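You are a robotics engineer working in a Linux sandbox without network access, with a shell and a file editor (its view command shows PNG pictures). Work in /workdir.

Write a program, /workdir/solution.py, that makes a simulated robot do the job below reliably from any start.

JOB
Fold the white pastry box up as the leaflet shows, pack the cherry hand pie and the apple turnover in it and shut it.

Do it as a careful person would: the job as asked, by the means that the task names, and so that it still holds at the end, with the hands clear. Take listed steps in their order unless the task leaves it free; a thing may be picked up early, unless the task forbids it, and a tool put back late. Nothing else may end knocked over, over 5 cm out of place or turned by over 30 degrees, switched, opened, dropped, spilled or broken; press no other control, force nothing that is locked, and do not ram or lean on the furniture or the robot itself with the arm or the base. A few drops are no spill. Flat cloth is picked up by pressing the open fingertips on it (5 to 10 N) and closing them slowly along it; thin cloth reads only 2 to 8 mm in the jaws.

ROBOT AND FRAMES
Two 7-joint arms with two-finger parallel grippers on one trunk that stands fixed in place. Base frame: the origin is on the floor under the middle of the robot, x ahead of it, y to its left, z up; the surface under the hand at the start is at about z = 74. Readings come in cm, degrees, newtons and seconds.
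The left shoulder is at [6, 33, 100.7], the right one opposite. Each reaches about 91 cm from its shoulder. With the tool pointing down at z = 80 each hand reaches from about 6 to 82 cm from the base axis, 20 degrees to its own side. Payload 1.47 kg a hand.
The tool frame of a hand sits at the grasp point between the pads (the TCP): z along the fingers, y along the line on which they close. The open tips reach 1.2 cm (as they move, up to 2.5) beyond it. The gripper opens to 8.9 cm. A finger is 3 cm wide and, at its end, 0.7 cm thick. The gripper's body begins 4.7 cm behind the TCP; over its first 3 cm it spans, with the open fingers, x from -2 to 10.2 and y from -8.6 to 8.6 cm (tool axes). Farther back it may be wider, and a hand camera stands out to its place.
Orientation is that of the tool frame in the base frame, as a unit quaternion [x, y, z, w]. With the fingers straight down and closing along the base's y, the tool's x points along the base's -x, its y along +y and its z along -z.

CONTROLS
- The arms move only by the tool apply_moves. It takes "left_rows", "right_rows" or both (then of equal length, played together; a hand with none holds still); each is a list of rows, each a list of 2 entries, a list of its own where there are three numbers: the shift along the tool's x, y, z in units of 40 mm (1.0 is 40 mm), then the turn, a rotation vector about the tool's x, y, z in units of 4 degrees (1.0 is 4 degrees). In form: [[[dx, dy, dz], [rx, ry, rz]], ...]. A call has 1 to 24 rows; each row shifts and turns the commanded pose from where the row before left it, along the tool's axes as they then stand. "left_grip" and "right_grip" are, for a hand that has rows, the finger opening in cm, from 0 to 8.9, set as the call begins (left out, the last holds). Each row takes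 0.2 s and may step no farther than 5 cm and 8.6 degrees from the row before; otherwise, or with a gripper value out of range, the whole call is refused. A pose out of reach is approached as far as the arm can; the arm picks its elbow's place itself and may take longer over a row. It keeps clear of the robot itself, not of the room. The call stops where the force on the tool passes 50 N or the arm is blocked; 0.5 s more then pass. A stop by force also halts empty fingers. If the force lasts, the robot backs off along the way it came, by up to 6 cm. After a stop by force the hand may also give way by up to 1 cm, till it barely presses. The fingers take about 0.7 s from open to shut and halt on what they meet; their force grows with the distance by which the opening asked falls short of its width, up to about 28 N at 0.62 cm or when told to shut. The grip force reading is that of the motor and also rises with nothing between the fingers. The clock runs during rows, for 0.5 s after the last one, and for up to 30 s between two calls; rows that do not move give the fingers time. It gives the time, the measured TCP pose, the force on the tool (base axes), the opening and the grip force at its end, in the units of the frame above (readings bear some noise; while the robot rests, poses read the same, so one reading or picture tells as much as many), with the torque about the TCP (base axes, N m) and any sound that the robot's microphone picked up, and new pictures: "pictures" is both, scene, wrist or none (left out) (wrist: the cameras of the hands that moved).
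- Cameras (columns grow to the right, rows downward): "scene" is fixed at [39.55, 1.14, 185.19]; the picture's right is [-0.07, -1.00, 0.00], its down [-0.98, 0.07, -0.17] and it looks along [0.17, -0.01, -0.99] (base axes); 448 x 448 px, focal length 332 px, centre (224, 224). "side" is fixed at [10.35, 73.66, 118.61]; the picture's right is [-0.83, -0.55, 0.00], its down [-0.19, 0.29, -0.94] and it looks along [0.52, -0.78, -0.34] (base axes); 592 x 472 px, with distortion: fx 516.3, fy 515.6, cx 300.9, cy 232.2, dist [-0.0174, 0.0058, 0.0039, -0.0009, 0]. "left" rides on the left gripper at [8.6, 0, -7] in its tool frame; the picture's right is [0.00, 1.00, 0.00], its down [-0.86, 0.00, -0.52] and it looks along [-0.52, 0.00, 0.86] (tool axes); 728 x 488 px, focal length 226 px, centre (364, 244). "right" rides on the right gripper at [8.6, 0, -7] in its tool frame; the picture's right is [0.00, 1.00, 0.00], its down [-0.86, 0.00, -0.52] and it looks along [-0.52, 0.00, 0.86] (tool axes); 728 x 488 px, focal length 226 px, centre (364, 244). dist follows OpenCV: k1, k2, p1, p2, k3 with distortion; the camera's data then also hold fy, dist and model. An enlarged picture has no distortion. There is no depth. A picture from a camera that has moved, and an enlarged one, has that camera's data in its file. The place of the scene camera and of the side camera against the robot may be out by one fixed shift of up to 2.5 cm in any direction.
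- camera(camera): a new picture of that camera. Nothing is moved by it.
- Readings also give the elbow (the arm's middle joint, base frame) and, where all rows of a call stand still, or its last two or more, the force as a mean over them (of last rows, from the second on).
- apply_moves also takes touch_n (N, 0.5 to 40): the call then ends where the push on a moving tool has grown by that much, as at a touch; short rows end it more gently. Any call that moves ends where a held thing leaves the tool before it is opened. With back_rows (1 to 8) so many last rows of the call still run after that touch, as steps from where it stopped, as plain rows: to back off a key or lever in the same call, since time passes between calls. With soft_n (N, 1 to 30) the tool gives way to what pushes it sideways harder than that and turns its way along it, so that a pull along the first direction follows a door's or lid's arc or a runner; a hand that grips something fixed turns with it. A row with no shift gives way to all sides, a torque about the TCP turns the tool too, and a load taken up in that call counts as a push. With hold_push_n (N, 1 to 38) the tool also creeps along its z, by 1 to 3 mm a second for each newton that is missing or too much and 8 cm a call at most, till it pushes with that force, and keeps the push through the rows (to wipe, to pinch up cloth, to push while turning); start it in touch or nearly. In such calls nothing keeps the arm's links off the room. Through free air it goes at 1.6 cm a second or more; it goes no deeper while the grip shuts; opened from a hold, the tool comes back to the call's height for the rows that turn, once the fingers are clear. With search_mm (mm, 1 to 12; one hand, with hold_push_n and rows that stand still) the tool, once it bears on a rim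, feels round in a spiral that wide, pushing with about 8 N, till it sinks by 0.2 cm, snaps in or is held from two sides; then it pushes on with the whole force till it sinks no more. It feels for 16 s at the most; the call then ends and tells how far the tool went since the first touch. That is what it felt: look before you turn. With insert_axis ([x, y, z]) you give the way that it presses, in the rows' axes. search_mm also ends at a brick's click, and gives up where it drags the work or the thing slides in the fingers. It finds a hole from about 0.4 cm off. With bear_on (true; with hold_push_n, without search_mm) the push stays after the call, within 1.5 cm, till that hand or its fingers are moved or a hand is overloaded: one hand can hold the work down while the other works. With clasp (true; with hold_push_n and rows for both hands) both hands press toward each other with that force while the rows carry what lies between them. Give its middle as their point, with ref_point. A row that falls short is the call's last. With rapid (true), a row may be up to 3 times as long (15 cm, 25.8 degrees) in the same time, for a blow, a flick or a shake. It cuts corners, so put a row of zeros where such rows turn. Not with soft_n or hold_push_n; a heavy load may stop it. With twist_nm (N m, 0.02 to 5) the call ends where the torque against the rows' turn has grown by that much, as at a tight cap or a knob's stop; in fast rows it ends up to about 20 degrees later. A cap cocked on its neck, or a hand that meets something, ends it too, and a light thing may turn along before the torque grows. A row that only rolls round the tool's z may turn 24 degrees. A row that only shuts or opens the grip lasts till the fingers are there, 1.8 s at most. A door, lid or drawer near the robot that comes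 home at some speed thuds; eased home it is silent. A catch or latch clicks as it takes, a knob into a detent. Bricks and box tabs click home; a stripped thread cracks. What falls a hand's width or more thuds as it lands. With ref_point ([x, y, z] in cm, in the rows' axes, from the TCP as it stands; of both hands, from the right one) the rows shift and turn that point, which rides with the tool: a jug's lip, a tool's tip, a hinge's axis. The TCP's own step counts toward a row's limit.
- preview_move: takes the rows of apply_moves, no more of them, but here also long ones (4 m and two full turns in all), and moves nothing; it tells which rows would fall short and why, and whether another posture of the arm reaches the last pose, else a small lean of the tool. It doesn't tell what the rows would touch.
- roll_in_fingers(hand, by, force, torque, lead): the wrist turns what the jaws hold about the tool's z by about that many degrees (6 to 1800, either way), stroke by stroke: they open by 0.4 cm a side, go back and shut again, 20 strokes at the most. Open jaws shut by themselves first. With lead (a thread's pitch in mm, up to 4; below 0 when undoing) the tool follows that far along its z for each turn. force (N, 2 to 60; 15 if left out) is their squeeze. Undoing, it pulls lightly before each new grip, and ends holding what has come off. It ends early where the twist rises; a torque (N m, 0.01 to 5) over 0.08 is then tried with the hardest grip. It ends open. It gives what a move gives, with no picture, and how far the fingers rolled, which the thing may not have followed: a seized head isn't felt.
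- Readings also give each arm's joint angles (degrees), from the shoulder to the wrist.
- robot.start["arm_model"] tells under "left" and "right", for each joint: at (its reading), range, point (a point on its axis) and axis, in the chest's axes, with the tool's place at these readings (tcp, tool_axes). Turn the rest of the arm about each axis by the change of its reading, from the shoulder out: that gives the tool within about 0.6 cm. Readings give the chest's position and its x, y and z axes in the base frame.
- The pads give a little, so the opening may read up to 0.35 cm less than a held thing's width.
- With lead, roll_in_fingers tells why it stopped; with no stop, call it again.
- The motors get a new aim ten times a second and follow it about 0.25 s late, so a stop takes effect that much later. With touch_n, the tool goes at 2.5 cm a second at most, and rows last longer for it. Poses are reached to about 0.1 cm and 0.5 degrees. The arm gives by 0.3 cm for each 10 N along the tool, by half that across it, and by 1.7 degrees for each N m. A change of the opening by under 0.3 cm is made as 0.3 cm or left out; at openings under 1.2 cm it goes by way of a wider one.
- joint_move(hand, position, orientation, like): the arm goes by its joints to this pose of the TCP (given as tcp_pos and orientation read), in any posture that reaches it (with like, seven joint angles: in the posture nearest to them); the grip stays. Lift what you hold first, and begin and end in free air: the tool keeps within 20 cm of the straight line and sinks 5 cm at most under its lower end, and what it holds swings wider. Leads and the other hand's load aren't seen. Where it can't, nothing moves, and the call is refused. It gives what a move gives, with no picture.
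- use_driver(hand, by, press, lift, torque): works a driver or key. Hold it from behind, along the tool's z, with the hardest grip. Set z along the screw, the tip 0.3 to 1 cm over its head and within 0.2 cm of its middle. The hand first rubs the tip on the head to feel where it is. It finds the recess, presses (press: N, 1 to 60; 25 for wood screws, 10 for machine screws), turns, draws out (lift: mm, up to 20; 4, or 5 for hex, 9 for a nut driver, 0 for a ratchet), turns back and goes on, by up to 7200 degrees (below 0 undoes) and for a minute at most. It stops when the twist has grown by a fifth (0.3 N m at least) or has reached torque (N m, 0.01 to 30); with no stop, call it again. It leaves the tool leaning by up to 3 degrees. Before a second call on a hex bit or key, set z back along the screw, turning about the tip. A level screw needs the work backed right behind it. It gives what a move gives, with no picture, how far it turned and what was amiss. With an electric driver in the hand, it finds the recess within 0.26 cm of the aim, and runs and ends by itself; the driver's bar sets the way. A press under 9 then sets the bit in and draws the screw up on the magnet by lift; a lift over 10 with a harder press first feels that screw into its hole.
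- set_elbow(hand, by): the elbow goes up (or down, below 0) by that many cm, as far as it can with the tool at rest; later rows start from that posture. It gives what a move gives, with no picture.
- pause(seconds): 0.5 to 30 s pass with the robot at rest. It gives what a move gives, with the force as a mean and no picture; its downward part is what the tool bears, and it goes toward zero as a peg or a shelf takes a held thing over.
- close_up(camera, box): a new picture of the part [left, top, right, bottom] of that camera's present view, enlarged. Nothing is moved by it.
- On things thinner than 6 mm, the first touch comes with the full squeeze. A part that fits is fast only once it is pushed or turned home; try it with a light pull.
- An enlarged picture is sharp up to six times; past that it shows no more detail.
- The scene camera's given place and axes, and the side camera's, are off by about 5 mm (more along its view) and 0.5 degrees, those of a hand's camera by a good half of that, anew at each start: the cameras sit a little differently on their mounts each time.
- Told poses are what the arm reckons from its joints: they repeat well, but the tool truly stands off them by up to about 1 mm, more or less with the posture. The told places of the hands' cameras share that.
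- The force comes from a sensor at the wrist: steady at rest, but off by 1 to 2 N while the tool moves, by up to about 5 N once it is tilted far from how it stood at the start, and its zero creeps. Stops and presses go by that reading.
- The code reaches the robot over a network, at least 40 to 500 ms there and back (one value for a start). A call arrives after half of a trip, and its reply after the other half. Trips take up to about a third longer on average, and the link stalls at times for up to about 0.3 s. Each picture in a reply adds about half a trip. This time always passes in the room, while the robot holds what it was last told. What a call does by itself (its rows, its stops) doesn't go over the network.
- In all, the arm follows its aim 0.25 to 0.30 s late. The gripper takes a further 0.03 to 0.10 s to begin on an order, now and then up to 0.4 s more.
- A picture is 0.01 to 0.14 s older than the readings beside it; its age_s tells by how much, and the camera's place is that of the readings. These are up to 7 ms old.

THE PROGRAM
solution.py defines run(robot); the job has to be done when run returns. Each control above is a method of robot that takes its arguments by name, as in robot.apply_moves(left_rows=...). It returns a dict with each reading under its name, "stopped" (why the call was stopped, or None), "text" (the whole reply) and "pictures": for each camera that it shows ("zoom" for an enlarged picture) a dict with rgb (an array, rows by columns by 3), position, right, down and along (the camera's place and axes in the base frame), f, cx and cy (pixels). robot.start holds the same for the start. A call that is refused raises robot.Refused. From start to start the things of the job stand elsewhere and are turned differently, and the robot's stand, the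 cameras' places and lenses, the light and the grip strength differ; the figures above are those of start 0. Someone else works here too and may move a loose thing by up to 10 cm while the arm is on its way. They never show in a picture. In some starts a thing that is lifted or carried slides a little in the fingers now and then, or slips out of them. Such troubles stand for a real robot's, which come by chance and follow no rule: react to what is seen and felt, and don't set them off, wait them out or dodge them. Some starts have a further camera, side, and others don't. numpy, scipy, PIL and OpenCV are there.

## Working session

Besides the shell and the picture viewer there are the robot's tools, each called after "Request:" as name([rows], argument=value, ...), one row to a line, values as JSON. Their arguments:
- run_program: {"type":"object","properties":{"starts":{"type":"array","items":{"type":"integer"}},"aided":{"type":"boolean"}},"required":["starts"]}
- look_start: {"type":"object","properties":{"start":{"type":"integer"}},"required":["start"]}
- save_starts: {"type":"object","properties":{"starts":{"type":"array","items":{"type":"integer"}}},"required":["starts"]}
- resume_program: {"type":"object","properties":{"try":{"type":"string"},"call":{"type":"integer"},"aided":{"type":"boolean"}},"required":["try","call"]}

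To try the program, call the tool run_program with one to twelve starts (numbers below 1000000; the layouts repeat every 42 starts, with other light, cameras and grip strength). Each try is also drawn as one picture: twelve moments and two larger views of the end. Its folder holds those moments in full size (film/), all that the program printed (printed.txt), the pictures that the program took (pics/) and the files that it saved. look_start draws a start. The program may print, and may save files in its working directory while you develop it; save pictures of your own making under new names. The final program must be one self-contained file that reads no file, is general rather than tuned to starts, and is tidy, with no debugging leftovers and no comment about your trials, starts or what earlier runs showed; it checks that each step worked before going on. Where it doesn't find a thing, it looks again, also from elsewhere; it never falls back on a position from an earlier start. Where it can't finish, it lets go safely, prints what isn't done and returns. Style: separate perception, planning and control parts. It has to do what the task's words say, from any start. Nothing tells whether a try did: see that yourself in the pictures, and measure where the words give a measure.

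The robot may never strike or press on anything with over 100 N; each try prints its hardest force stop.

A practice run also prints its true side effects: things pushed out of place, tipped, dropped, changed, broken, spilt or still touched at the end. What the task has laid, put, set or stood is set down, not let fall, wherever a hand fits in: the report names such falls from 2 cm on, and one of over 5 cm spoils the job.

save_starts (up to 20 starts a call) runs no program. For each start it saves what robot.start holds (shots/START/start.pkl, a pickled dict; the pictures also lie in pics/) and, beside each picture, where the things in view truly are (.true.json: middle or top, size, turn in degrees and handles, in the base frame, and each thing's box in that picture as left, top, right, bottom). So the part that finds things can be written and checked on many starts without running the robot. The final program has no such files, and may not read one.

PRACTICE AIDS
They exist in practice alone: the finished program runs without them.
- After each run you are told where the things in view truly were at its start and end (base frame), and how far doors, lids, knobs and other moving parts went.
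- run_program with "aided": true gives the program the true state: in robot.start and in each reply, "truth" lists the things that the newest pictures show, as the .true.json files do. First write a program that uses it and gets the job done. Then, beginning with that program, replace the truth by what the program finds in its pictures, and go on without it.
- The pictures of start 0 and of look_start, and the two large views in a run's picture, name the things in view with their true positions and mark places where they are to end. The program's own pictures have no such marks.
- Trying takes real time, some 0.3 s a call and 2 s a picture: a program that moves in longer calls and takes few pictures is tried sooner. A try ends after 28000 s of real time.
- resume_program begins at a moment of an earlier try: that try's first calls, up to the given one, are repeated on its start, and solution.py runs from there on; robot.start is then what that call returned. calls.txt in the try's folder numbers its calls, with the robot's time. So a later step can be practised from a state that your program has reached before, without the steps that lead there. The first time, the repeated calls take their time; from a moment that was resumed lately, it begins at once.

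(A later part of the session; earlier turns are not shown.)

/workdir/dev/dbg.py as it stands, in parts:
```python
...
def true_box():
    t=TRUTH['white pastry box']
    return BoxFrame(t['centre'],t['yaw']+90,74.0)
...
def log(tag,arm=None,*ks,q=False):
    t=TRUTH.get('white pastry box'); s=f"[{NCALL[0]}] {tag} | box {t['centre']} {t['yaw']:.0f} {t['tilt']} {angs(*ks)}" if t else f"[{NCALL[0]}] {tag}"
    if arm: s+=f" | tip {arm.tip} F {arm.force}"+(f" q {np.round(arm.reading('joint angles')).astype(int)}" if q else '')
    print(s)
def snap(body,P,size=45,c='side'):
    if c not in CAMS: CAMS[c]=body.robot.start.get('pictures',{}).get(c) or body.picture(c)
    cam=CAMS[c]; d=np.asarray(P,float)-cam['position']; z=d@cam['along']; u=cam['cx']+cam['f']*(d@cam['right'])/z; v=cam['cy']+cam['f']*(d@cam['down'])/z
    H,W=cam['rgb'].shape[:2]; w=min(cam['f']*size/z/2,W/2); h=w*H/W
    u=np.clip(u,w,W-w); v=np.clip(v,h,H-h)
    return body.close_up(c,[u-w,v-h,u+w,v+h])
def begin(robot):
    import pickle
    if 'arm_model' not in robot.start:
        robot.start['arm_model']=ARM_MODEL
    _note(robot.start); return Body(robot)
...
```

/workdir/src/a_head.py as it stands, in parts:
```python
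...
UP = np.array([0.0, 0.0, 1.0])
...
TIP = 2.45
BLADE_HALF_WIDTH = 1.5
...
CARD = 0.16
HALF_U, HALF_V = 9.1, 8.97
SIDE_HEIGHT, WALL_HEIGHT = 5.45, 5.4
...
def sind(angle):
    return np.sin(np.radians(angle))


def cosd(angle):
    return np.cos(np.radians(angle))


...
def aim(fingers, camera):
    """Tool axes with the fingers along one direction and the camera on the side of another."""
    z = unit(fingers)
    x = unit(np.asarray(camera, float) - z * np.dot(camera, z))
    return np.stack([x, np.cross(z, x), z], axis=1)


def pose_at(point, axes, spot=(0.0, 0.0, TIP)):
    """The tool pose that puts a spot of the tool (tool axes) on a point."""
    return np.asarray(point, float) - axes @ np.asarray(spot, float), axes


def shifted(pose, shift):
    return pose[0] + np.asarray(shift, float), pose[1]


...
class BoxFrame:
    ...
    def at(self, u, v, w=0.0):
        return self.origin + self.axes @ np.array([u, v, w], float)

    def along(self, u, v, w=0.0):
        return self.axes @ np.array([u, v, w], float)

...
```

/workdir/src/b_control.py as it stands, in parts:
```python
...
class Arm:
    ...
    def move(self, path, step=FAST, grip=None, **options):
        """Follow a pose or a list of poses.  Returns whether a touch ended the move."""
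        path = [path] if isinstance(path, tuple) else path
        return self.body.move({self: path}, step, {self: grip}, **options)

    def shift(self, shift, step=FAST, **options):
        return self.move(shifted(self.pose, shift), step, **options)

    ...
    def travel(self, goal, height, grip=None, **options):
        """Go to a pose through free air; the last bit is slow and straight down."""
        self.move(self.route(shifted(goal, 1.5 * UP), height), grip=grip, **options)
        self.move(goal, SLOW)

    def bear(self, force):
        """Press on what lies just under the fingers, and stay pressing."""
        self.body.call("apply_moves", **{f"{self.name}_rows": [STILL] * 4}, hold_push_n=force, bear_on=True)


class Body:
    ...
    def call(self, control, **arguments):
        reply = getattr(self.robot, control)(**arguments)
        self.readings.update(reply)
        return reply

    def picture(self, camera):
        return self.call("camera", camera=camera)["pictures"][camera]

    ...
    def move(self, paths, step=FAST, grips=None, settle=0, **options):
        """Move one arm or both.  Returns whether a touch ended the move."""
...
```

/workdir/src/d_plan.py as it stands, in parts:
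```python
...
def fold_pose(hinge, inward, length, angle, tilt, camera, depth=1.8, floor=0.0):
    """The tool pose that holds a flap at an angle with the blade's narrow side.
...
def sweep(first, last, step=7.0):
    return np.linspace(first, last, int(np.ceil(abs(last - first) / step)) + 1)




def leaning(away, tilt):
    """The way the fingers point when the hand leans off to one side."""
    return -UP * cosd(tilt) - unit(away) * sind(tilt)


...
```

```bash
cd /workdir && ls && ls dev src runs | head -120 && cat src/a_head.py && cat src/b_control.py
```

```text
__pycache__
dev
pics
runs
shots
solution.py
src
start0
dev:
dbg.py
e1.py
e10.py
e11.py
e12.py
e13.py
e14.py
e15.py
e16.py
e17.py
e18.py
e19.py
e2.py
e20.py
e3.py
e4.py
e5.py
e6.py
e7.py
e8.py
e9.py
kin.py
lib0.py
lib1.py
mk.sh
mos.py
offline.py
top.py
util.py
z.py

runs:
002_start0
003_start0
004_start4
005_start4
006_start4
007_start4
008_start4
009_start4
010_start4
011_start4
012_start4
013_start4
014_start4
015_start4
016_start4
017_start4
018_start4
019_start4
020_start4
021_start4
022_start4
023_start4
024_start4

src:
a_head.py
b_control.py
d_plan.py
"""Fold the pastry box as the leaflet shows, pack both pastries and shut it.

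The file has five parts: geometry, control of the arms, perception, planning
of the finger paths, and the job itself.  Lengths are in cm, angles in degrees.
"""
import cv2
import numpy as np
from scipy import ndimage, optimize
from scipy.spatial.transform import Rotation


class Trouble(Exception):
    """A step cannot be done or did not work."""


# ======================================================================
# Geometry
# ======================================================================

UP = np.array([0.0, 0.0, 1.0])

# The shut fingers form a blade; its end lies this far beyond the TCP.
TIP = 2.45
BLADE_HALF_WIDTH = 1.5
FINGER_THICKNESS = 0.65

# The blank, in its own frame: u across it, v from the front wall to the lid.
CARD = 0.16
HALF_U, HALF_V = 9.1, 8.97
SIDE_HEIGHT, WALL_HEIGHT = 5.45, 5.4
EAR_V, EAR_LENGTH = 8.71, 5.85
RIM, INNER_HEIGHT = 0.48, 5.3
LID_LENGTH, LID_HALF_U = 17.2, 8.75
WING_HEIGHT, FLAP_HEIGHT = 4.7, 4.6
LID_V = HALF_V + WALL_HEIGHT


def unit(vector):
    vector = np.asarray(vector, float)
    return vector / np.linalg.norm(vector)


def sind(angle):
    return np.sin(np.radians(angle))


def cosd(angle):
    return np.cos(np.radians(angle))


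def wrap(angle):
    return (angle + 180.0) % 360.0 - 180.0


def turn(axis, angle):
    return Rotation.from_rotvec(unit(axis) * np.radians(angle)).as_matrix()


def rotvec(first, second):
    """The turn from one orientation to another, in the axes of the first."""
    return np.degrees(Rotation.from_matrix(first.T @ second).as_rotvec())


def aim(fingers, camera):
    """Tool axes with the fingers along one direction and the camera on the side of another."""
    z = unit(fingers)
    x = unit(np.asarray(camera, float) - z * np.dot(camera, z))
    return np.stack([x, np.cross(z, x), z], axis=1)


def pose_at(point, axes, spot=(0.0, 0.0, TIP)):
    """The tool pose that puts a spot of the tool (tool axes) on a point."""
    return np.asarray(point, float) - axes @ np.asarray(spot, float), axes


def shifted(pose, shift):
    return pose[0] + np.asarray(shift, float), pose[1]


def swung(pose, point, axis, angle):
    """A pose after a turn about a line."""
    rotation = turn(axis, angle)
    return point + rotation @ (pose[0] - point), rotation @ pose[1]


class BoxFrame:
    """Where the box lies: u points away from the robot, v to the lid, w up from the table."""

    def __init__(self, centre, heading, table_z):
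        self.origin = np.array([centre[0], centre[1], table_z], float)
        self.heading = wrap(heading)
        self.sense = 1 if self.heading > 0 else -1
        self.v = np.array([cosd(heading), sind(heading), 0.0])
        self.u = self.sense * np.cross(self.v, UP)
        self.axes = np.stack([self.u, self.v, UP], axis=1)

    def at(self, u, v, w=0.0):
        return self.origin + self.axes @ np.array([u, v, w], float)

    def along(self, u, v, w=0.0):
        return self.axes @ np.array([u, v, w], float)

    def local(self, points):
        return (np.asarray(points, float) - self.origin) @ self.axes


# ======================================================================
# Control
# ======================================================================

STILL = [[0.0, 0.0, 0.0], [0.0, 0.0, 0.0]]
MAX_ROWS = 24
FAST, SLOW = 4.0, 0.7


class Kinematics:
    """The joints of one arm, from the model that the robot gives."""

    def __init__(self, model, chest):
        self.zero = np.array(model["at"], float)
        self.low, self.high = np.array(model["range"], float).T
        self.points = np.array(model["point"], float) + chest
        self.axes = np.array([unit(axis) for axis in model["axis"]])
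        self.tcp = np.array(model["tcp"], float) + chest
        self.tool = Rotation.from_matrix(np.array(model["tool_axes"], float).T).as_matrix()
        self.shoulder = self.points[0]

    def forward(self, angles):
        """The tool pose, and the place and axis of each joint."""
        turns = Rotation.from_rotvec(self.axes * np.radians(angles - self.zero)[:, None]).as_matrix()
        axes, shift, points, directions = np.eye(3), np.zeros(3), [], []
        for point, axis, joint in zip(self.points, self.axes, turns):
            points.append(axes @ point + shift)
            directions.append(axes @ axis)
            shift = shift + axes @ (point - joint @ point)
            axes = axes @ joint
        return axes @ self.tcp + shift, axes @ self.tool, np.array(points), np.array(directions)

    def solve(self, pose):
        """Joint angles for a pose with the elbow straight up, or None if there are none."""
        position, axes = pose
        wrist = position - 24.7 * axes[:, 2] - self.shoulder
        bearing = np.degrees(np.arctan2(wrist[1], wrist[0]))
        camera = np.degrees(np.arctan2(axes[1, 0], axes[0, 0]))
        sense = np.sign(self.axes[0][2])
        angles = np.array([sense * bearing, 20.0, 0.0, 90.0, 0.0, 70.0, 0.0])
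        trials = [np.r_[angles[:6], np.clip(s * wrap(camera - bearing), -170, 170)] for s in (1, -1)]
        angles = min(trials, key=lambda trial: np.linalg.norm(rotvec(self.forward(trial)[1], axes)))
        free = [0, 1, 3, 4, 5, 6]
        for _ in range(40):
            tcp, tool, points, directions = self.forward(angles)
            error = np.r_[(position - tcp) / 30.0, Rotation.from_matrix(axes @ tool.T).as_rotvec()]
            if np.linalg.norm(error) < 2e-3:
                return angles
            jacobian = np.vstack([np.cross(directions, tcp - points).T / 30.0, directions.T])[:, free]
            step = np.linalg.solve(jacobian.T @ jacobian + 1e-3 * np.eye(6), jacobian.T @ error)
            angles[free] += np.degrees(step * min(1.0, 0.5 / np.abs(step).max()))
            angles = np.clip(angles, self.low + 3, self.high - 3)
        return None


class Arm:
    """One arm: its readings, and moves given as tool poses in the base frame."""

    def __init__(self, body, name, kinematics):
        self.body, self.name, self.kinematics = body, name, kinematics

    def reading(self, key):
        return self.body.readings[f"{self.name}_{key}"]

    @property
    def pose(self):
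        return (np.array(self.reading("tcp_pos"), float),
                Rotation.from_quat(self.reading("orientation")).as_matrix())

    @property
    def tip(self):
        position, axes = self.pose
        return position + TIP * axes[:, 2]

    @property
    def force(self):
        return np.array(self.reading("ft_force"), float)

    @property
    def gap(self):
        return self.reading("finger_gap")

    def move(self, path, step=FAST, grip=None, **options):
        """Follow a pose or a list of poses.  Returns whether a touch ended the move."""
        path = [path] if isinstance(path, tuple) else path
        return self.body.move({self: path}, step, {self: grip}, **options)

    def shift(self, shift, step=FAST, **options):
        return self.move(shifted(self.pose, shift), step, **options)

    def set_grip(self, gap, rows=1):
        self.body.call("apply_moves", **{f"{self.name}_rows": [STILL] * rows, f"{self.name}_grip": gap})

    def twist(self, position, axes):
        """How far the camera is turned from the way in which the arm reaches out."""
        upright = Rotation.align_vectors([-UP], [axes[:, 2]])[0].as_matrix()
        camera = upright @ axes[:, 0]
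        reach = position - 20.0 * axes[:, 2] - self.kinematics.shoulder
        return wrap(np.degrees(np.arctan2(camera[1], camera[0]) - np.arctan2(reach[1], reach[0])))

    def route(self, goal, height):
        """A way to a pose by way of a safe height, on which the wrist turns clear of its stop."""
        start = self.pose
        ends = [shifted(pose, max(0.0, height - pose[0][2]) * UP) for pose in (start, goal)]
        twists = [self.twist(*pose) for pose in ends]
        count = 1 + int(max(np.linalg.norm(ends[1][0] - ends[0][0]) / 12.0, abs(twists[1] - twists[0]) / 24.0))
        path = [ends[0]]
        for share in np.arange(1, count) / count:
            position = (1 - share) * ends[0][0] + share * ends[1][0]
            fingers = unit((1 - share) * start[1][:, 2] + share * goal[1][:, 2])
            axes = aim(fingers, [1.0, 0.0, 0.0])
            miss = (1 - share) * twists[0] + share * twists[1] - self.twist(position, axes)
            path.append((position, axes @ turn(UP, -miss)))
        return path + [ends[1], goal]

    def travel(self, goal, height, grip=None, **options):
        """Go to a pose through free air; the last bit is slow and straight down."""
        self.move(self.route(shifted(goal, 1.5 * UP), height), grip=grip, **options)
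        self.move(goal, SLOW)

    def bear(self, force):
        """Press on what lies just under the fingers, and stay pressing."""
        self.body.call("apply_moves", **{f"{self.name}_rows": [STILL] * 4}, hold_push_n=force, bear_on=True)


class Body:
    """The robot: its two arms, its cameras and its newest readings."""

    def __init__(self, robot):
        self.robot = robot
        self.readings = dict(robot.start)
        self.heard = ""
        chest = np.array(robot.start["chest position"], float)
        self.left, self.right = (Arm(self, name, Kinematics(robot.start["arm_model"][name], chest))
                                 for name in ("left", "right"))

    def call(self, control, **arguments):
        reply = getattr(self.robot, control)(**arguments)
        self.readings.update(reply)
        return reply

    def picture(self, camera):
        return self.call("camera", camera=camera)["pictures"][camera]

    def close_up(self, camera, box):
        return self.call("close_up", camera=camera, box=[int(round(edge)) for edge in box])["pictures"]["zoom"]

    @staticmethod
    def rows_along(paths, step):
        """Rows for each arm that lead through its poses, all arms in step."""
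        count = max(len(path) for path in paths.values())
        rows = {arm: [] for arm in paths}
        now = {arm: arm.pose for arm in paths}
        for index in range(count):
            goals = {arm: path[min(index, len(path) - 1)] for arm, path in paths.items()}
            legs = {arm: (goals[arm][0] - now[arm][0], rotvec(now[arm][1], goals[arm][1])) for arm in paths}
            parts = int(np.ceil(max(max(np.linalg.norm(shift) / step, np.linalg.norm(spin) / 8.0)
                                    for shift, spin in legs.values()) - 0.01))
            for arm, (shift, spin) in legs.items():
                for part in range(parts):
                    axes = now[arm][1] @ Rotation.from_rotvec(np.radians(spin) * part / parts).as_matrix()
                    rows[arm].append([(axes.T @ shift / parts / 4.0).tolist(), (spin / parts / 4.0).tolist()])
            if parts:
                now = goals
        return rows

    def move(self, paths, step=FAST, grips=None, settle=0, **options):
        """Move one arm or both.  Returns whether a touch ended the move."""
        rows = {arm: steps + [STILL] * settle or [STILL] for arm, steps in self.rows_along(paths, step).items()}
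        for first in range(0, len(next(iter(rows.values()))), MAX_ROWS):
            arguments = {f"{arm.name}_rows": steps[first:first + MAX_ROWS] for arm, steps in rows.items()}
            arguments.update({f"{arm.name}_grip": gap for arm, gap in (grips or {}).items() if gap is not None})
            stopped = self.call("apply_moves", **arguments, **options)["stopped"]
            if stopped and "as much as was asked" in stopped:
                return True
            if stopped:
                raise Trouble(f"a move was stopped ({stopped})")
        return False
```

```bash
cd /workdir && cat src/d_plan.py && cat dev/dbg.py && cat dev/mk.sh && cat dev/e19.py && cat dev/e20.py
```

```text
# ======================================================================
# Planning
# ======================================================================


def fold_pose(hinge, inward, length, angle, tilt, camera, depth=1.8, floor=0.0):
    """The tool pose that holds a flap at an angle with the blade's narrow side.

    The flap turns about a level crease through `hinge`, towards `inward`.  Its
    edge rests on the blade `depth` above the end till the flap lies along the
    blade; from there on the blade's corner bears on its face.  `camera` is +1
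    if the camera leads and -1 if it trails.
    """
    flap = -inward * cosd(angle) + UP * sind(angle)
    outside = -inward * sind(angle) - UP * cosd(angle)
    fingers = inward * sind(tilt) - UP * cosd(tilt)
    corner = hinge + length * flap + CARD / 2 * outside
    if angle < 90 - tilt:
        depth = min(depth, (corner[2] - floor - 2 * BLADE_HALF_WIDTH * sind(tilt)) / cosd(tilt))
    corner = corner + depth * (fingers if angle < 90 - tilt else -flap)
    return pose_at(corner, aim(fingers, camera * inward), (camera * BLADE_HALF_WIDTH, 0.0, TIP))


def sweep(first, last, step=7.0):
    return np.linspace(first, last, int(np.ceil(abs(last - first) / step)) + 1)




def leaning(away, tilt):
    """The way the fingers point when the hand leans off to one side."""
    return -UP * cosd(tilt) - unit(away) * sind(tilt)


def ear_pose(box, side, end, side_angle, angle, radius=3.6, height=3.0):
    """The tool pose that holds an ear at an angle, with the blade along the ear's crease."""
    outward, onward = side * box.u, end * box.v
    crease = outward * cosd(side_angle) + UP * sind(side_angle)
    inward = -outward * sind(side_angle) + UP * cosd(side_angle)
    ear = onward * cosd(angle) + inward * sind(angle)
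    outside = onward * sind(angle) - inward * cosd(angle)
    axes = aim(-crease, box.u)
    reach = BLADE_HALF_WIDTH * abs(outside @ axes[:, 0]) + 1.2 * abs(outside @ axes[:, 1])
    root = box.at(side * HALF_U, end * EAR_V, CARD / 2)
    return pose_at(root + height * crease + radius * ear + (reach + CARD / 2) * outside, axes)
# ---------------- development aids ----------------
np.set_printoptions(precision=2, suppress=True, linewidth=200)
SHORT={'left side':'LS','right side':'RS','left front ear':'LFE','right front ear':'RFE','left back ear':'LBE','right back ear':'RBE','front wall':'FW','wall top':'WT','inner wall':'IW','back wall':'BW','lid':'LID','lid flap':'FL','left lid wing':'LW','right lid wing':'RW'}
TRUTH={}; FRESH=set(); NCALL=[0]; CAMS={}
def _note(rep):
    FRESH.clear()
    for t in rep.get('truth',[]) or []:
        k=t['name'].replace('white pastry box ',''); TRUTH[k]=t; FRESH.add(k)
_call=Body.call
def _dcall(self,control,**a):
    NCALL[0]+=1
    rep=_call(self,control,**a); _note(rep)
    tx=rep.get('text','')
    for line in tx.split('\n'):
        if any(w in line for w in ('sound','click','thud','heard','short','clear of')): print('   !!',NCALL[0],line[:170])
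    return rep
Body.call=_dcall
def true_box():
    t=TRUTH['white pastry box']
    return BoxFrame(t['centre'],t['yaw']+90,74.0)
def angs(*ks): return ' '.join(f"{v}={TRUTH[k]['now']:.0f}" for k,v in SHORT.items() if k in FRESH and 'now' in TRUTH[k] and ((not ks and abs(TRUTH[k]['now'])>1.5) or v in ks))
def log(tag,arm=None,*ks,q=False):
    t=TRUTH.get('white pastry box'); s=f"[{NCALL[0]}] {tag} | box {t['centre']} {t['yaw']:.0f} {t['tilt']} {angs(*ks)}" if t else f"[{NCALL[0]}] {tag}"
    if arm: s+=f" | tip {arm.tip} F {arm.force}"+(f" q {np.round(arm.reading('joint angles')).astype(int)}" if q else '')
    print(s)
def snap(body,P,size=45,c='side'):
    if c not in CAMS: CAMS[c]=body.robot.start.get('pictures',{}).get(c) or body.picture(c)
    cam=CAMS[c]; d=np.asarray(P,float)-cam['position']; z=d@cam['along']; u=cam['cx']+cam['f']*(d@cam['right'])/z; v=cam['cy']+cam['f']*(d@cam['down'])/z
    H,W=cam['rgb'].shape[:2]; w=min(cam['f']*size/z/2,W/2); h=w*H/W
    u=np.clip(u,w,W-w); v=np.clip(v,h,H-h)
    return body.close_up(c,[u-w,v-h,u+w,v+h])
def begin(robot):
    import pickle
    if 'arm_model' not in robot.start:
        robot.start['arm_model']=ARM_MODEL
    _note(robot.start); return Body(robot)
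ARM_MODEL={'left': {'at': [-31.6, -15.95, -17.18, 120.78, -4.79, 74.7, 133.17], 'range': [[-175.0, 175.0], [-116.0, 118.0], [-175.0, 175.0], [-3.0, 181.0], [-175.0, 175.0], [-95.0, 178.0], [-175.0, 175.0]], 'point': [[6.0, 33.0, 0.0], [6.0, 33.0, 0.0], [-0.86, 28.78, 28.17], [2.44, 32.63, 29.55], [25.94, 58.67, 27.86], [25.94, 58.67, 27.86], [31.12, 64.19, 18.14]], 'axis': [[0.0, 0.0, -1.0], [-0.524, 0.8517, 0.0], [0.234, 0.144, -0.9615], [-0.7425, 0.6649, -0.0812], [-0.659, -0.7034, 0.2665], [-0.7299, 0.6836, -0.0007], [0.0014, 0.0025, 1.0]], 'slides': [False, False, False, False, False, False, False], 'tcp': [31.1, 64.15, 3.16], 'tool_axes': [[-1.0, -0.0008, 0.0014], [-0.0008, 1.0, -0.0025], [-0.0014, -0.0025, -1.0]]}, 'right': {'at': [-12.89, 7.95, -23.72, 96.86, 3.3, 75.94, 142.79], 'range': [[-175.0, 175.0], [-116.0, 118.0], [-175.0, 175.0], [-3.0, 181.0], [-175.0, 175.0], [-95.0, 178.0], [-175.0, 175.0]], 'point': [[6.0, -33.0, 0.0], [6.0, -33.0, 0.0], [9.95, -33.9, 29.02], [14.12, -37.03, 28.35], [42.34, -57.9, 27.5], [42.34, -57.9, 27.5], [48.39, -62.49, 17.79]], 'axis': [[0.0, 0.0, 1.0], [0.2231, 0.9748, 0.0], [0.1348, -0.0309, 0.9904], [0.5927, 0.8035, -0.0556], [0.7723, -0.5865, -0.244], [0.6048, 0.7964, 0.0001], [-0.0008, 0.0007, -1.0]], 'slides': [False, False, False, False, False, False, False], 'tcp': [48.38, -62.48, 2.81], 'tool_axes': [[-1.0, 0.0001, 0.0008], [0.0001, 1.0, 0.0007], [-0.0008, 0.0007, -1.0]]}}
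#!/bin/bash
cd /workdir; cat src/*.py dev/dbg.py "$@" > solution.py; python3 -m py_compile solution.py
def hold(arm,P,axes,N=15,h=88):
    arm.travel(pose_at(P+1.0*UP,axes),h,grip=0); arm.bear(N)
def face_pose(B,bw,lid,r,tilt,u=0):
    d=lambda a: B.v*cosd(a)+UP*sind(a)
    P=B.at(u,HALF_V,CARD/2)+WALL_HEIGHT*d(bw)+r*d(bw+lid)+CARD/2*d(bw+lid-90)
    return pose_at(P,aim(leaning(B.v,tilt),B.v),(-BLADE_HALF_WIDTH if bw+lid+tilt<180 else BLADE_HALF_WIDTH,0,TIP))
def run(robot):
    b=begin(robot); b.picture('scene'); B=true_box(); F,L=b.right,b.left; V=B.at(0,4,8)
    K=('BW','LID','FL','LW','RW','LBE','RBE','WT','LS')
    hold(F,B.at(1,-2),aim(leaning(-B.v,20),B.u),15,86); b.picture('scene'); B=true_box()
    grip=(B.at(-8.6,26,4.4), aim(leaning(B.v,35),-B.v))
    L.move(L.route(shifted(grip,5*UP),88),grip=4); L.move(grip,1.5); L.set_grip(0); log('pinch',L,q=True); print(L.gap)
    ax=np.cross(B.v,UP); H=B.at(0,HALF_V,CARD/2)
    L.move([swung(grip,H,ax,a) for a in sweep(0,65,4)],1.5,settle=10); snap(b,V,55); log('T',L,*K)
    L.move([swung(grip,H,ax,a) for a in sweep(65,35,4)],1.5); L.set_grip(4); L.shift(B.along(0,-1,9)); snap(b,V,55); log('rel',L,*K)
    L.shift(B.along(8,18,0),grip=0)
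    def p(a): return fold_pose(B.at(0,HALF_V,CARD/2),-B.v,22.6,a,35,-1,depth=3.0)
    L.travel(shifted(p(28),2.5*B.v),95); log('L at',L,q=True)
    L.move([p(a) for a in sweep(28,70,4)],1.2,settle=2); snap(b,V,55); log('70',L,*K)
    L.move([face_pose(B,a,3,14,30) for a in sweep(72,90,4)],1.2,settle=8); snap(b,V,55); log('90',L,*K)
    F.shift(9*UP); F.shift(B.along(0,-12,0)); F.travel(pose_at(B.at(0,-11.2,2.5),aim(leaning(-B.v,15),-B.v)),86)
    for a0,a1 in ((3,30),(30,50),(50,65),(65,75),(75,83),(83,90)):
        L.move([face_pose(B,90,a,14,np.interp(a,[0,60],[30,0])) for a in sweep(a0,a1,3)],1.0,settle=2); snap(b,V,40); log(f'lid {a1}',L,*K)
    L.shift(-0.4*UP,0.2); snap(b,V,40); log('press',L,*K)
    L.shift(8*UP,1.0); snap(b,V,40); log('rel',L,*K)
    b.call('pause',seconds=10); snap(b,V,40); log('later',L,*K)
def hold(arm,P,axes,N=15,h=88):
    arm.travel(pose_at(P+1.0*UP,axes),h,grip=0); arm.bear(N)
def face_pose(B,bw,lid,r,tilt,u=0):
    d=lambda a: B.v*cosd(a)+UP*sind(a)
    P=B.at(u,HALF_V,CARD/2)+WALL_HEIGHT*d(bw)+r*d(bw+lid)+CARD/2*d(bw+lid-90)
    return pose_at(P,aim(leaning(B.v,tilt),B.v),(-BLADE_HALF_WIDTH if bw+lid+tilt<180 else BLADE_HALF_WIDTH,0,TIP))
def run(robot):
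    b=begin(robot); b.picture('scene'); B=true_box(); F,L=b.right,b.left; V=B.at(0,4,8)
    K=('BW','LID','FL','LW','RW','LBE','RBE','WT','LS')
    hold(F,B.at(0,-3),aim(leaning(-B.v,20),B.u),15,86); b.picture('scene'); B=true_box()
    for side in (-1,1):
        def e(a): return ear_pose(B,side,1,90,a)
        L.travel(e(55),86)
        L.move([e(a) for a in sweep(55,168,10)],1.2,settle=10); snap(b,V,45); log(f'ear {side}',L,*K)
        L.move([e(a) for a in sweep(168,80,12)],1.5); L.shift(6*UP); b.picture('scene'); log('rel',L,*K)
    B=true_box()
    grip=(B.at(-8.6,26,4.4), aim(leaning(B.v,35),-B.v))
    L.move(L.route(shifted(grip,5*UP),88),grip=4); L.move(grip,1.5); L.set_grip(0); log('pinch',L,q=True); print(L.gap)
    ax=np.cross(B.v,UP); H=B.at(0,HALF_V,CARD/2)
    L.move([swung(grip,H,ax,a) for a in sweep(0,65,4)],1.5,settle=10); snap(b,V,55); log('T',L,*K)
    L.move([swung(grip,H,ax,a) for a in sweep(65,35,4)],1.5); L.set_grip(4); L.shift(B.along(0,-1,9)); snap(b,V,55); log('rel',L,*K)
    if TRUTH['back wall']['now']<20: return
    L.shift(B.along(8,18,0),grip=0)
    def p(a): return fold_pose(B.at(0,HALF_V,CARD/2),-B.v,22.6,a,35,-1,depth=3.0)
    L.travel(shifted(p(28),2.5*B.v),95); log('L at',L,q=True)
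    L.move([p(a) for a in sweep(28,70,4)],1.2,settle=2); snap(b,V,55); log('70',L,*K)
    L.move([face_pose(B,a,3,14,30) for a in sweep(72,90,4)],1.2,settle=8); snap(b,V,55); log('90',L,*K)
    F.shift(9*UP); F.shift(B.along(0,-12,0)); F.travel(pose_at(B.at(0,-11.2,2.5),aim(leaning(-B.v,15),-B.v)),86)
    for a0,a1 in ((3,30),(30,50),(50,65),(65,75),(75,83),(83,90)):
        L.move([face_pose(B,90,a,14,np.interp(a,[0,60],[30,0])) for a in sweep(a0,a1,3)],1.0,settle=2); snap(b,V,40); log(f'lid {a1}',L,*K)
    L.shift(-0.4*UP,0.2); snap(b,V,40); log('press',L,*K)
    L.shift(8*UP,1.0); snap(b,V,40); log('rel',L,*K)
    b.call('pause',seconds=10); snap(b,V,40); log('later',L,*K)
```

```bash
cd /workdir && cat > dev/e21.py <<'EOF'
def hold(arm,P,axes,N=15,h=88):
    arm.travel(pose_at(P+1.0*UP,axes),h,grip=0); arm.bear(N)
def face_pose(B,bw,lid,r,tilt,u=0):
    d=lambda a: B.v*cosd(a)+UP*sind(a)
    P=B.at(u,HALF_V,CARD/2)+WALL_HEIGHT*d(bw)+r*d(bw+lid)+CARD/2*d(bw+lid-90)
    return pose_at(P,aim(leaning(B.v,tilt),B.v),(-BLADE_HALF_WIDTH if bw+lid+tilt<180 else BLADE_HALF_WIDTH,0,TIP))
def run(robot):
    b=begin(robot); b.picture('scene'); B=true_box(); F,L=b.right,b.left; V=B.at(0,4,8)
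    K=('BW','LID','FL','LW','RW','LBE','RBE','WT','LS')
    log('start',L,*K)
    L.shift(B.along(8,18,0),grip=0)
    def p(a): return fold_pose(B.at(0,HALF_V,CARD/2),-B.v,22.6,a,35,-1,depth=3.0)
    L.travel(shifted(p(16),2.5*B.v),95); log('L at',L,q=True)
    L.move([p(a) for a in sweep(16,70,4)],1.2,settle=2); snap(b,V,55); log('70',L,*K)
    L.move([face_pose(B,a,3,14,30) for a in sweep(72,90,4)],1.2,settle=8); snap(b,V,55); log('90',L,*K)
    F.shift(9*UP); F.shift(B.along(0,-12,0)); F.travel(pose_at(B.at(0,-11.2,2.5),aim(leaning(-B.v,15),-B.v)),86)
    for a0,a1 in ((3,30),(30,50),(50,65),(65,75),(75,83),(83,90)):
        L.move([face_pose(B,90,a,14,np.interp(a,[0,60],[30,0])) for a in sweep(a0,a1,3)],1.0,settle=2); snap(b,V,40); log(f'lid {a1}',L,*K)
    L.shift(-0.4*UP,0.2); snap(b,V,40); log('press',L,*K)
    L.shift(8*UP,1.0); snap(b,V,40); log('rel',L,*K)
    b.call('pause',seconds=10); snap(b,V,40); log('later',L,*K)
EOF
dev/mk.sh dev/e21.py && cat dev/z.py && cat shots/4/pics/*scene*.true.json | head -150
```

```text
import sys,glob
from PIL import Image, ImageDraw
# usage: z.py run cols width first:last [kind]
run=sys.argv[1]; cols=int(sys.argv[2]); W=int(sys.argv[3]); kind=sys.argv[5] if len(sys.argv)>5 else 'zoom'
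d=glob.glob(f'/workdir/runs/{run}*')[0]
fs=sorted(glob.glob(d+f'/pics/*{kind}.png'))
sel=[]
for a in sys.argv[4].split(','):
    if ':' in a: lo,hi=a.split(':'); sel+=fs[int(lo) if lo else None:int(hi) if hi else None]
    else: sel.append(fs[int(a)])
ims=[]
for f in sel:
    im=Image.open(f).convert('RGB'); im=im.resize((W,int(W*im.height/im.width)),Image.LANCZOS); ImageDraw.Draw(im).text((3,3),f.split('/')[-1][:-4],fill=(0,255,0)); ims.append(im)
rows=[ims[i:i+cols] for i in range(0,len(ims),cols)]
H=[max(i.height for i in r) for r in rows]
out=Image.new('RGB',(W*cols,sum(H))); y=0
for r,h in zip(rows,H):
    for j,i in enumerate(r): out.paste(i,(j*W,y))
    y+=h
out.save('/workdir/pics/m.png'); print(len(fs),out.size)
{"time_s": 0.0, "things": [{"name": "white pastry box", "centre": [57.3, 5.6, 74.1], "size": [18.2, 17.9, 0.2], "yaw": 1.0, "tilt": 0, "foot_top_z": [74.0, 74.2], "box": [195, 229, 284, 314]}, {"name": "cherry hand pie", "centre": [65.4, 49.8, 75.0], "size": [9.3, 4.9, 2.0], "yaw": 150.0, "tilt": 0, "foot_top_z": [74.0, 76.0], "box": [112, 162, 142, 182]}, {"name": "white pastry box inside", "top": [57.3, 5.7, 74.2], "size": [15.6, 14.6], "yaw": 1.0}, {"name": "apple turnover", "centre": [78.4, -24.9, 75.0], "size": [9.5, 5.1, 2.0], "yaw": -129.0, "tilt": 0, "foot_top_z": [74.0, 76.0], "box": [357, 250, 382, 282]}]}
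```

Request:
resume_program(try="024_start4", call=315, aided=true)

```text
start 4: the program ran to its end; ended at 727 s after 33 calls; force stops 0; side effects: none; picture: runs/025_start4/film.png
truly, at the start (base frame, cm): white pastry box middle [57.3, 5.6, 74.1], turned 1.0 degrees; cherry hand pie middle [65.4, 49.8, 75.0], turned 150.0 degrees; white pastry box inside top [57.3, 5.7, 74.2], turned 1.0 degrees; apple turnover middle [78.4, -24.9, 75.0], turned -129.0 degrees
truly, at the end (base frame, cm): white pastry box middle [47.2, -26.4, 74.1], turned 0.0 degrees; cherry hand pie middle [65.4, 49.8, 75.0], turned 150.0 degrees; white pastry box inside top [47.2, -26.3, 74.2], turned 0.0 degrees; apple turnover middle [78.4, -24.9, 75.0], turned -129.0 degrees; white pastry box right back ear middle [53.5, -18.1, 76.8], turned to 95.7 degrees (shut 90.0, open 0.0); white pastry box back wall middle [47.3, -15.0, 75.2], turned to 24.9 degrees (shut 90.0, open 0.0); white pastry box left back ear middle [41.1, -17.9, 76.8], turned to 95.1 degrees (shut 90.0, open 0.0); white pastry box right side middle [56.3, -26.5, 76.8], turned to 89.9 degrees (shut 90.0, open 0.0); white pastry box left side middle [38.1, -26.4, 76.8], turned to 89.9 degrees (shut 90.0, open 0.0); white pastry box inner wall middle [47.2, -34.9, 76.8], turned to 88.1 degrees (shut 90.0, open 0.0); white pastry box wall top middle [47.2, -35.2, 79.5], turned to 91.1 degrees (shut 90.0, open 0.0); white pastry box lid middle [47.4, -4.7, 79.8], turned to -1.6 degrees (shut 90.0, open 0.0); white pastry box front wall middle [47.2, -35.4, 76.8], turned to 89.5 degrees (shut 90.0, open 0.0); white pastry box right lid wing middle [55.8, -5.2, 81.9], turned to 98.9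 degrees (shut 90.0, open 0.0); white pastry box left lid wing middle [38.6, -5.1, 81.9], turned to 89.4 degrees (shut 90.0, open 0.0); white pastry box lid flap middle [47.5, 2.0, 85.1], turned to 99.0 degrees (shut 90.0, open 0.0)
truly, parts that move: white pastry box wall top turns from 90 (shut) to 0 (open) degrees: 91.2 at the start, 91.1 to 91.2 on the way, 91.1 at the end; white pastry box inner wall turns from 90 (shut) to 0 (open) degrees: 88.1 at the start, 88.1 to 88.1 on the way, 88.1 at the end; white pastry box front wall turns from 90 (shut) to 0 (open) degrees: 89.5 at the start, 89.5 to 90.5 on the way, 89.5 at the end; white pastry box left lid wing turns from 90 (shut) to 0 (open) degrees: 92.7 at the start, 89.4 to 92.7 on the way, 89.4 at the end; white pastry box lid flap turns from 90 (shut) to 0 (open) degrees: 99.1 at the start, 99 to 99.1 on the way, 99 at the end; white pastry box left side turns from 90 (shut) to 0 (open) degrees: 89.9 at the start, 89.9 to 89.9 on the way, 89.9 at the end; white pastry box right side turns from 90 (shut) to 0 (open) degrees: 89.9 at the start, 89.9 to 89.9 on the way, 89.9 at the end; white pastry box lid turns from 90 (shut) to 0 (open) degrees: -1.6 at the start, -2 to 8 on the way, -1.6 at the end
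[1] start | box [47.5, -9.8, 74.1] 0 0 LS=90 LBE=95 RBE=96 WT=91 BW=18 LID=-2 FL=99 LW=89 RW=99 | tip [38.63  9.53 93.83] F [ 0.2 -0.5 -0.1]
[5] L at | box [47.5, -9.8, 74.1] 0 0 LS=90 RS=90 LBE=95 RBE=96 FW=90 WT=91 IW=88 BW=18 LID=-2 FL=99 LW=89 RW=99 | tip [47.47 22.89 76.93] F [ 0.7 -0.6 -1.2] q [ 10  14 -11 135  55  48  44]
[9] 70 | box [47.5, -9.8, 74.1] 0 0 LS=90 LBE=95 RBE=96 WT=91 BW=65 LID=7 FL=99 LW=89 RW=99 | tip [47.36  7.19 91.7 ] F [ 0.9 -0.6 -1.8]
[11] 90 | box [47.5, -9.8, 74.1] 0 0 LS=90 LBE=95 RBE=96 WT=91 BW=86 LID=8 FL=99 LW=89 RW=99 | tip [47.42 -0.16 92.71] F [ 0.7 -0.3 -1.1]
[17] lid 30 | box [47.2, -26.4, 74.1] 0 0 LS=90 LBE=95 RBE=96 WT=91 BW=25 LID=-2 FL=99 LW=89 RW=99 | tip [47.52 -6.3  91.28] F [ 0.3 -0.9 -0.6]
[19] lid 50 | box [47.2, -26.4, 74.1] 0 0 LS=90 LBE=95 RBE=96 WT=91 BW=25 LID=-2 FL=99 LW=89 RW=99 | tip [ 47.49 -10.02  88.38] F [ 0.1 -0.9 -0.3]
[21] lid 65 | box [47.2, -26.4, 74.1] 0 0 LS=90 LBE=95 RBE=96 WT=91 BW=25 LID=-2 FL=99 LW=89 RW=99 | tip [ 47.53 -11.93  85.47] F [-0.2 -0.8  0. ]
[23] lid 75 | box [47.2, -26.4, 74.1] 0 0 LS=90 LBE=95 RBE=96 WT=91 BW=25 LID=-2 FL=99 LW=89 RW=99 | tip [ 47.49 -12.85  83.15] F [ 0.1 -0.7  0.3]
[25] lid 83 | box [47.2, -26.4, 74.1] 0 0 LS=90 LBE=95 RBE=96 WT=91 BW=25 LID=-2 FL=99 LW=89 RW=99 | tip [ 47.48 -13.23  81.34] F [ 0.  -0.8  0. ]
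[27] lid 90 | box [47.2, -26.4, 74.1] 0 0 LS=90 LBE=95 RBE=96 WT=91 BW=25 LID=-2 FL=99 LW=89 RW=99 | tip [ 47.96 -15.75  79.75] F [-3.6 16.3  5.9]
[29] press | box [47.2, -26.4, 74.1] 0 0 LS=90 LBE=95 RBE=96 WT=91 BW=25 LID=-2 FL=99 LW=89 RW=99 | tip [ 48.05 -15.91  79.62] F [-4.1 17.3  9.1]
   !! 30 left hand out of reach, approached as far as the arm can: row 6 (row 6: the arm would meet the other arm; short by 1.0 cm and 0.0 degrees)
[31] rel | box [47.2, -26.4, 74.1] 0 0 LS=90 LBE=95 RBE=96 WT=91 BW=25 LID=-2 FL=99 LW=89 RW=99 | tip [ 47.6  -16.57  83.88] F [-0.2  0.   0.2]
[33] later | box [47.2, -26.4, 74.1] 0 0 LS=90 LBE=95 RBE=96 WT=91 BW=25 LID=-2 FL=99 LW=89 RW=99 | tip [ 47.6  -16.58  83.87] F [-0.2  0.   0.5]
```

```bash
cd /workdir && python3 dev/z.py 025 3 500 0:3
```

```text
12 (1500, 402)
```

View /workdir/pics/m.png

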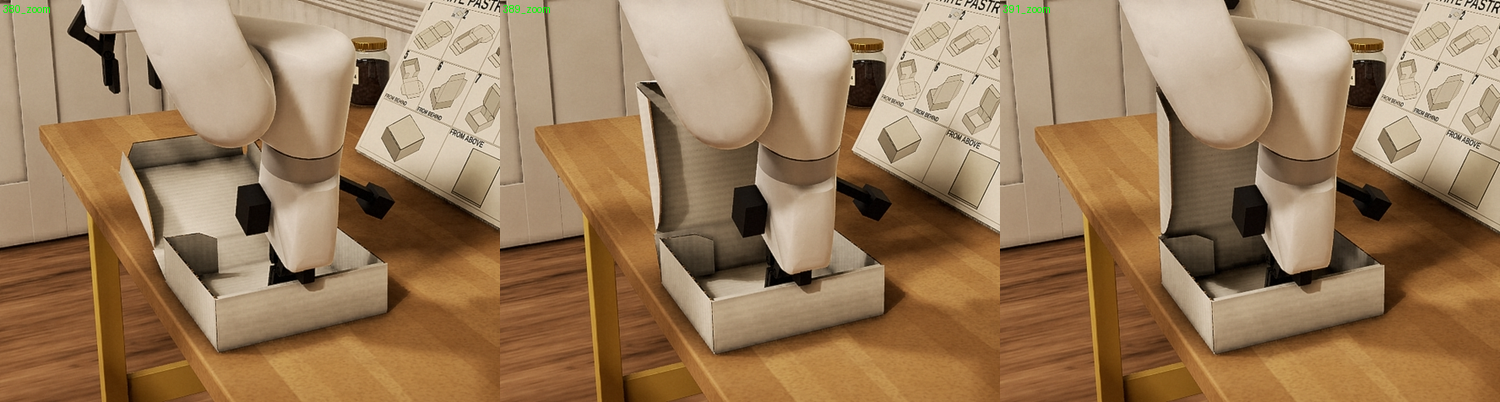

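```bash
cd /workdir && cat > dev/e21.py <<'EOF'
def hold(arm,P,axes,N=15,h=88):
    arm.travel(pose_at(P+1.0*UP,axes),h,grip=0); arm.bear(N)
def face_pose(B,bw,lid,r,tilt,u=0):
    d=lambda a: B.v*cosd(a)+UP*sind(a)
    P=B.at(u,HALF_V,CARD/2)+WALL_HEIGHT*d(bw)+r*d(bw+lid)+CARD/2*d(bw+lid-90)
    return pose_at(P,aim(leaning(B.v,tilt),B.v),(-BLADE_HALF_WIDTH if bw+lid+tilt<180 else BLADE_HALF_WIDTH,0,TIP))
def run(robot):
    b=begin(robot); b.picture('scene'); B=true_box(); F,L=b.right,b.left; V=B.at(0,4,8)
    K=('BW','LID','FL','LW','RW','LBE','RBE','WT','LS')
    log('start',L,*K)
    F.shift(9*UP); F.travel(pose_at(B.at(0,-9.15,3.0),aim(leaning(-B.v,40),-B.v),(-1.5,0,TIP)),86)
    def p(a): return fold_pose(B.at(0,HALF_V,CARD/2),-B.v,22.6,a,35,-1,depth=3.0)
    L.move([p(a) for a in sweep(16,70,4)],1.2,settle=2); snap(b,V,55); log('70',L,*K)
    L.move([face_pose(B,a,3,14,30) for a in sweep(72,90,4)],1.2,settle=8); snap(b,V,55); log('90',L,*K)
    for a0,a1 in ((3,30),(30,50),(50,65),(65,75),(75,83),(83,90)):
        L.move([face_pose(B,90,a,12,np.interp(a,[0,60],[30,15])) for a in sweep(a0,a1,3)],1.0,settle=2); snap(b,V,40); log(f'lid {a1}',L,*K)
    L.shift(-0.4*UP,0.2); snap(b,V,40); log('press',L,*K)
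    L.shift(B.along(0,2,8),1.0); snap(b,V,40); log('rel',L,*K)
    b.call('pause',seconds=10); snap(b,V,40); log('later',L,*K)
EOF
dev/mk.sh dev/e21.py
```

```text
(no output)
```

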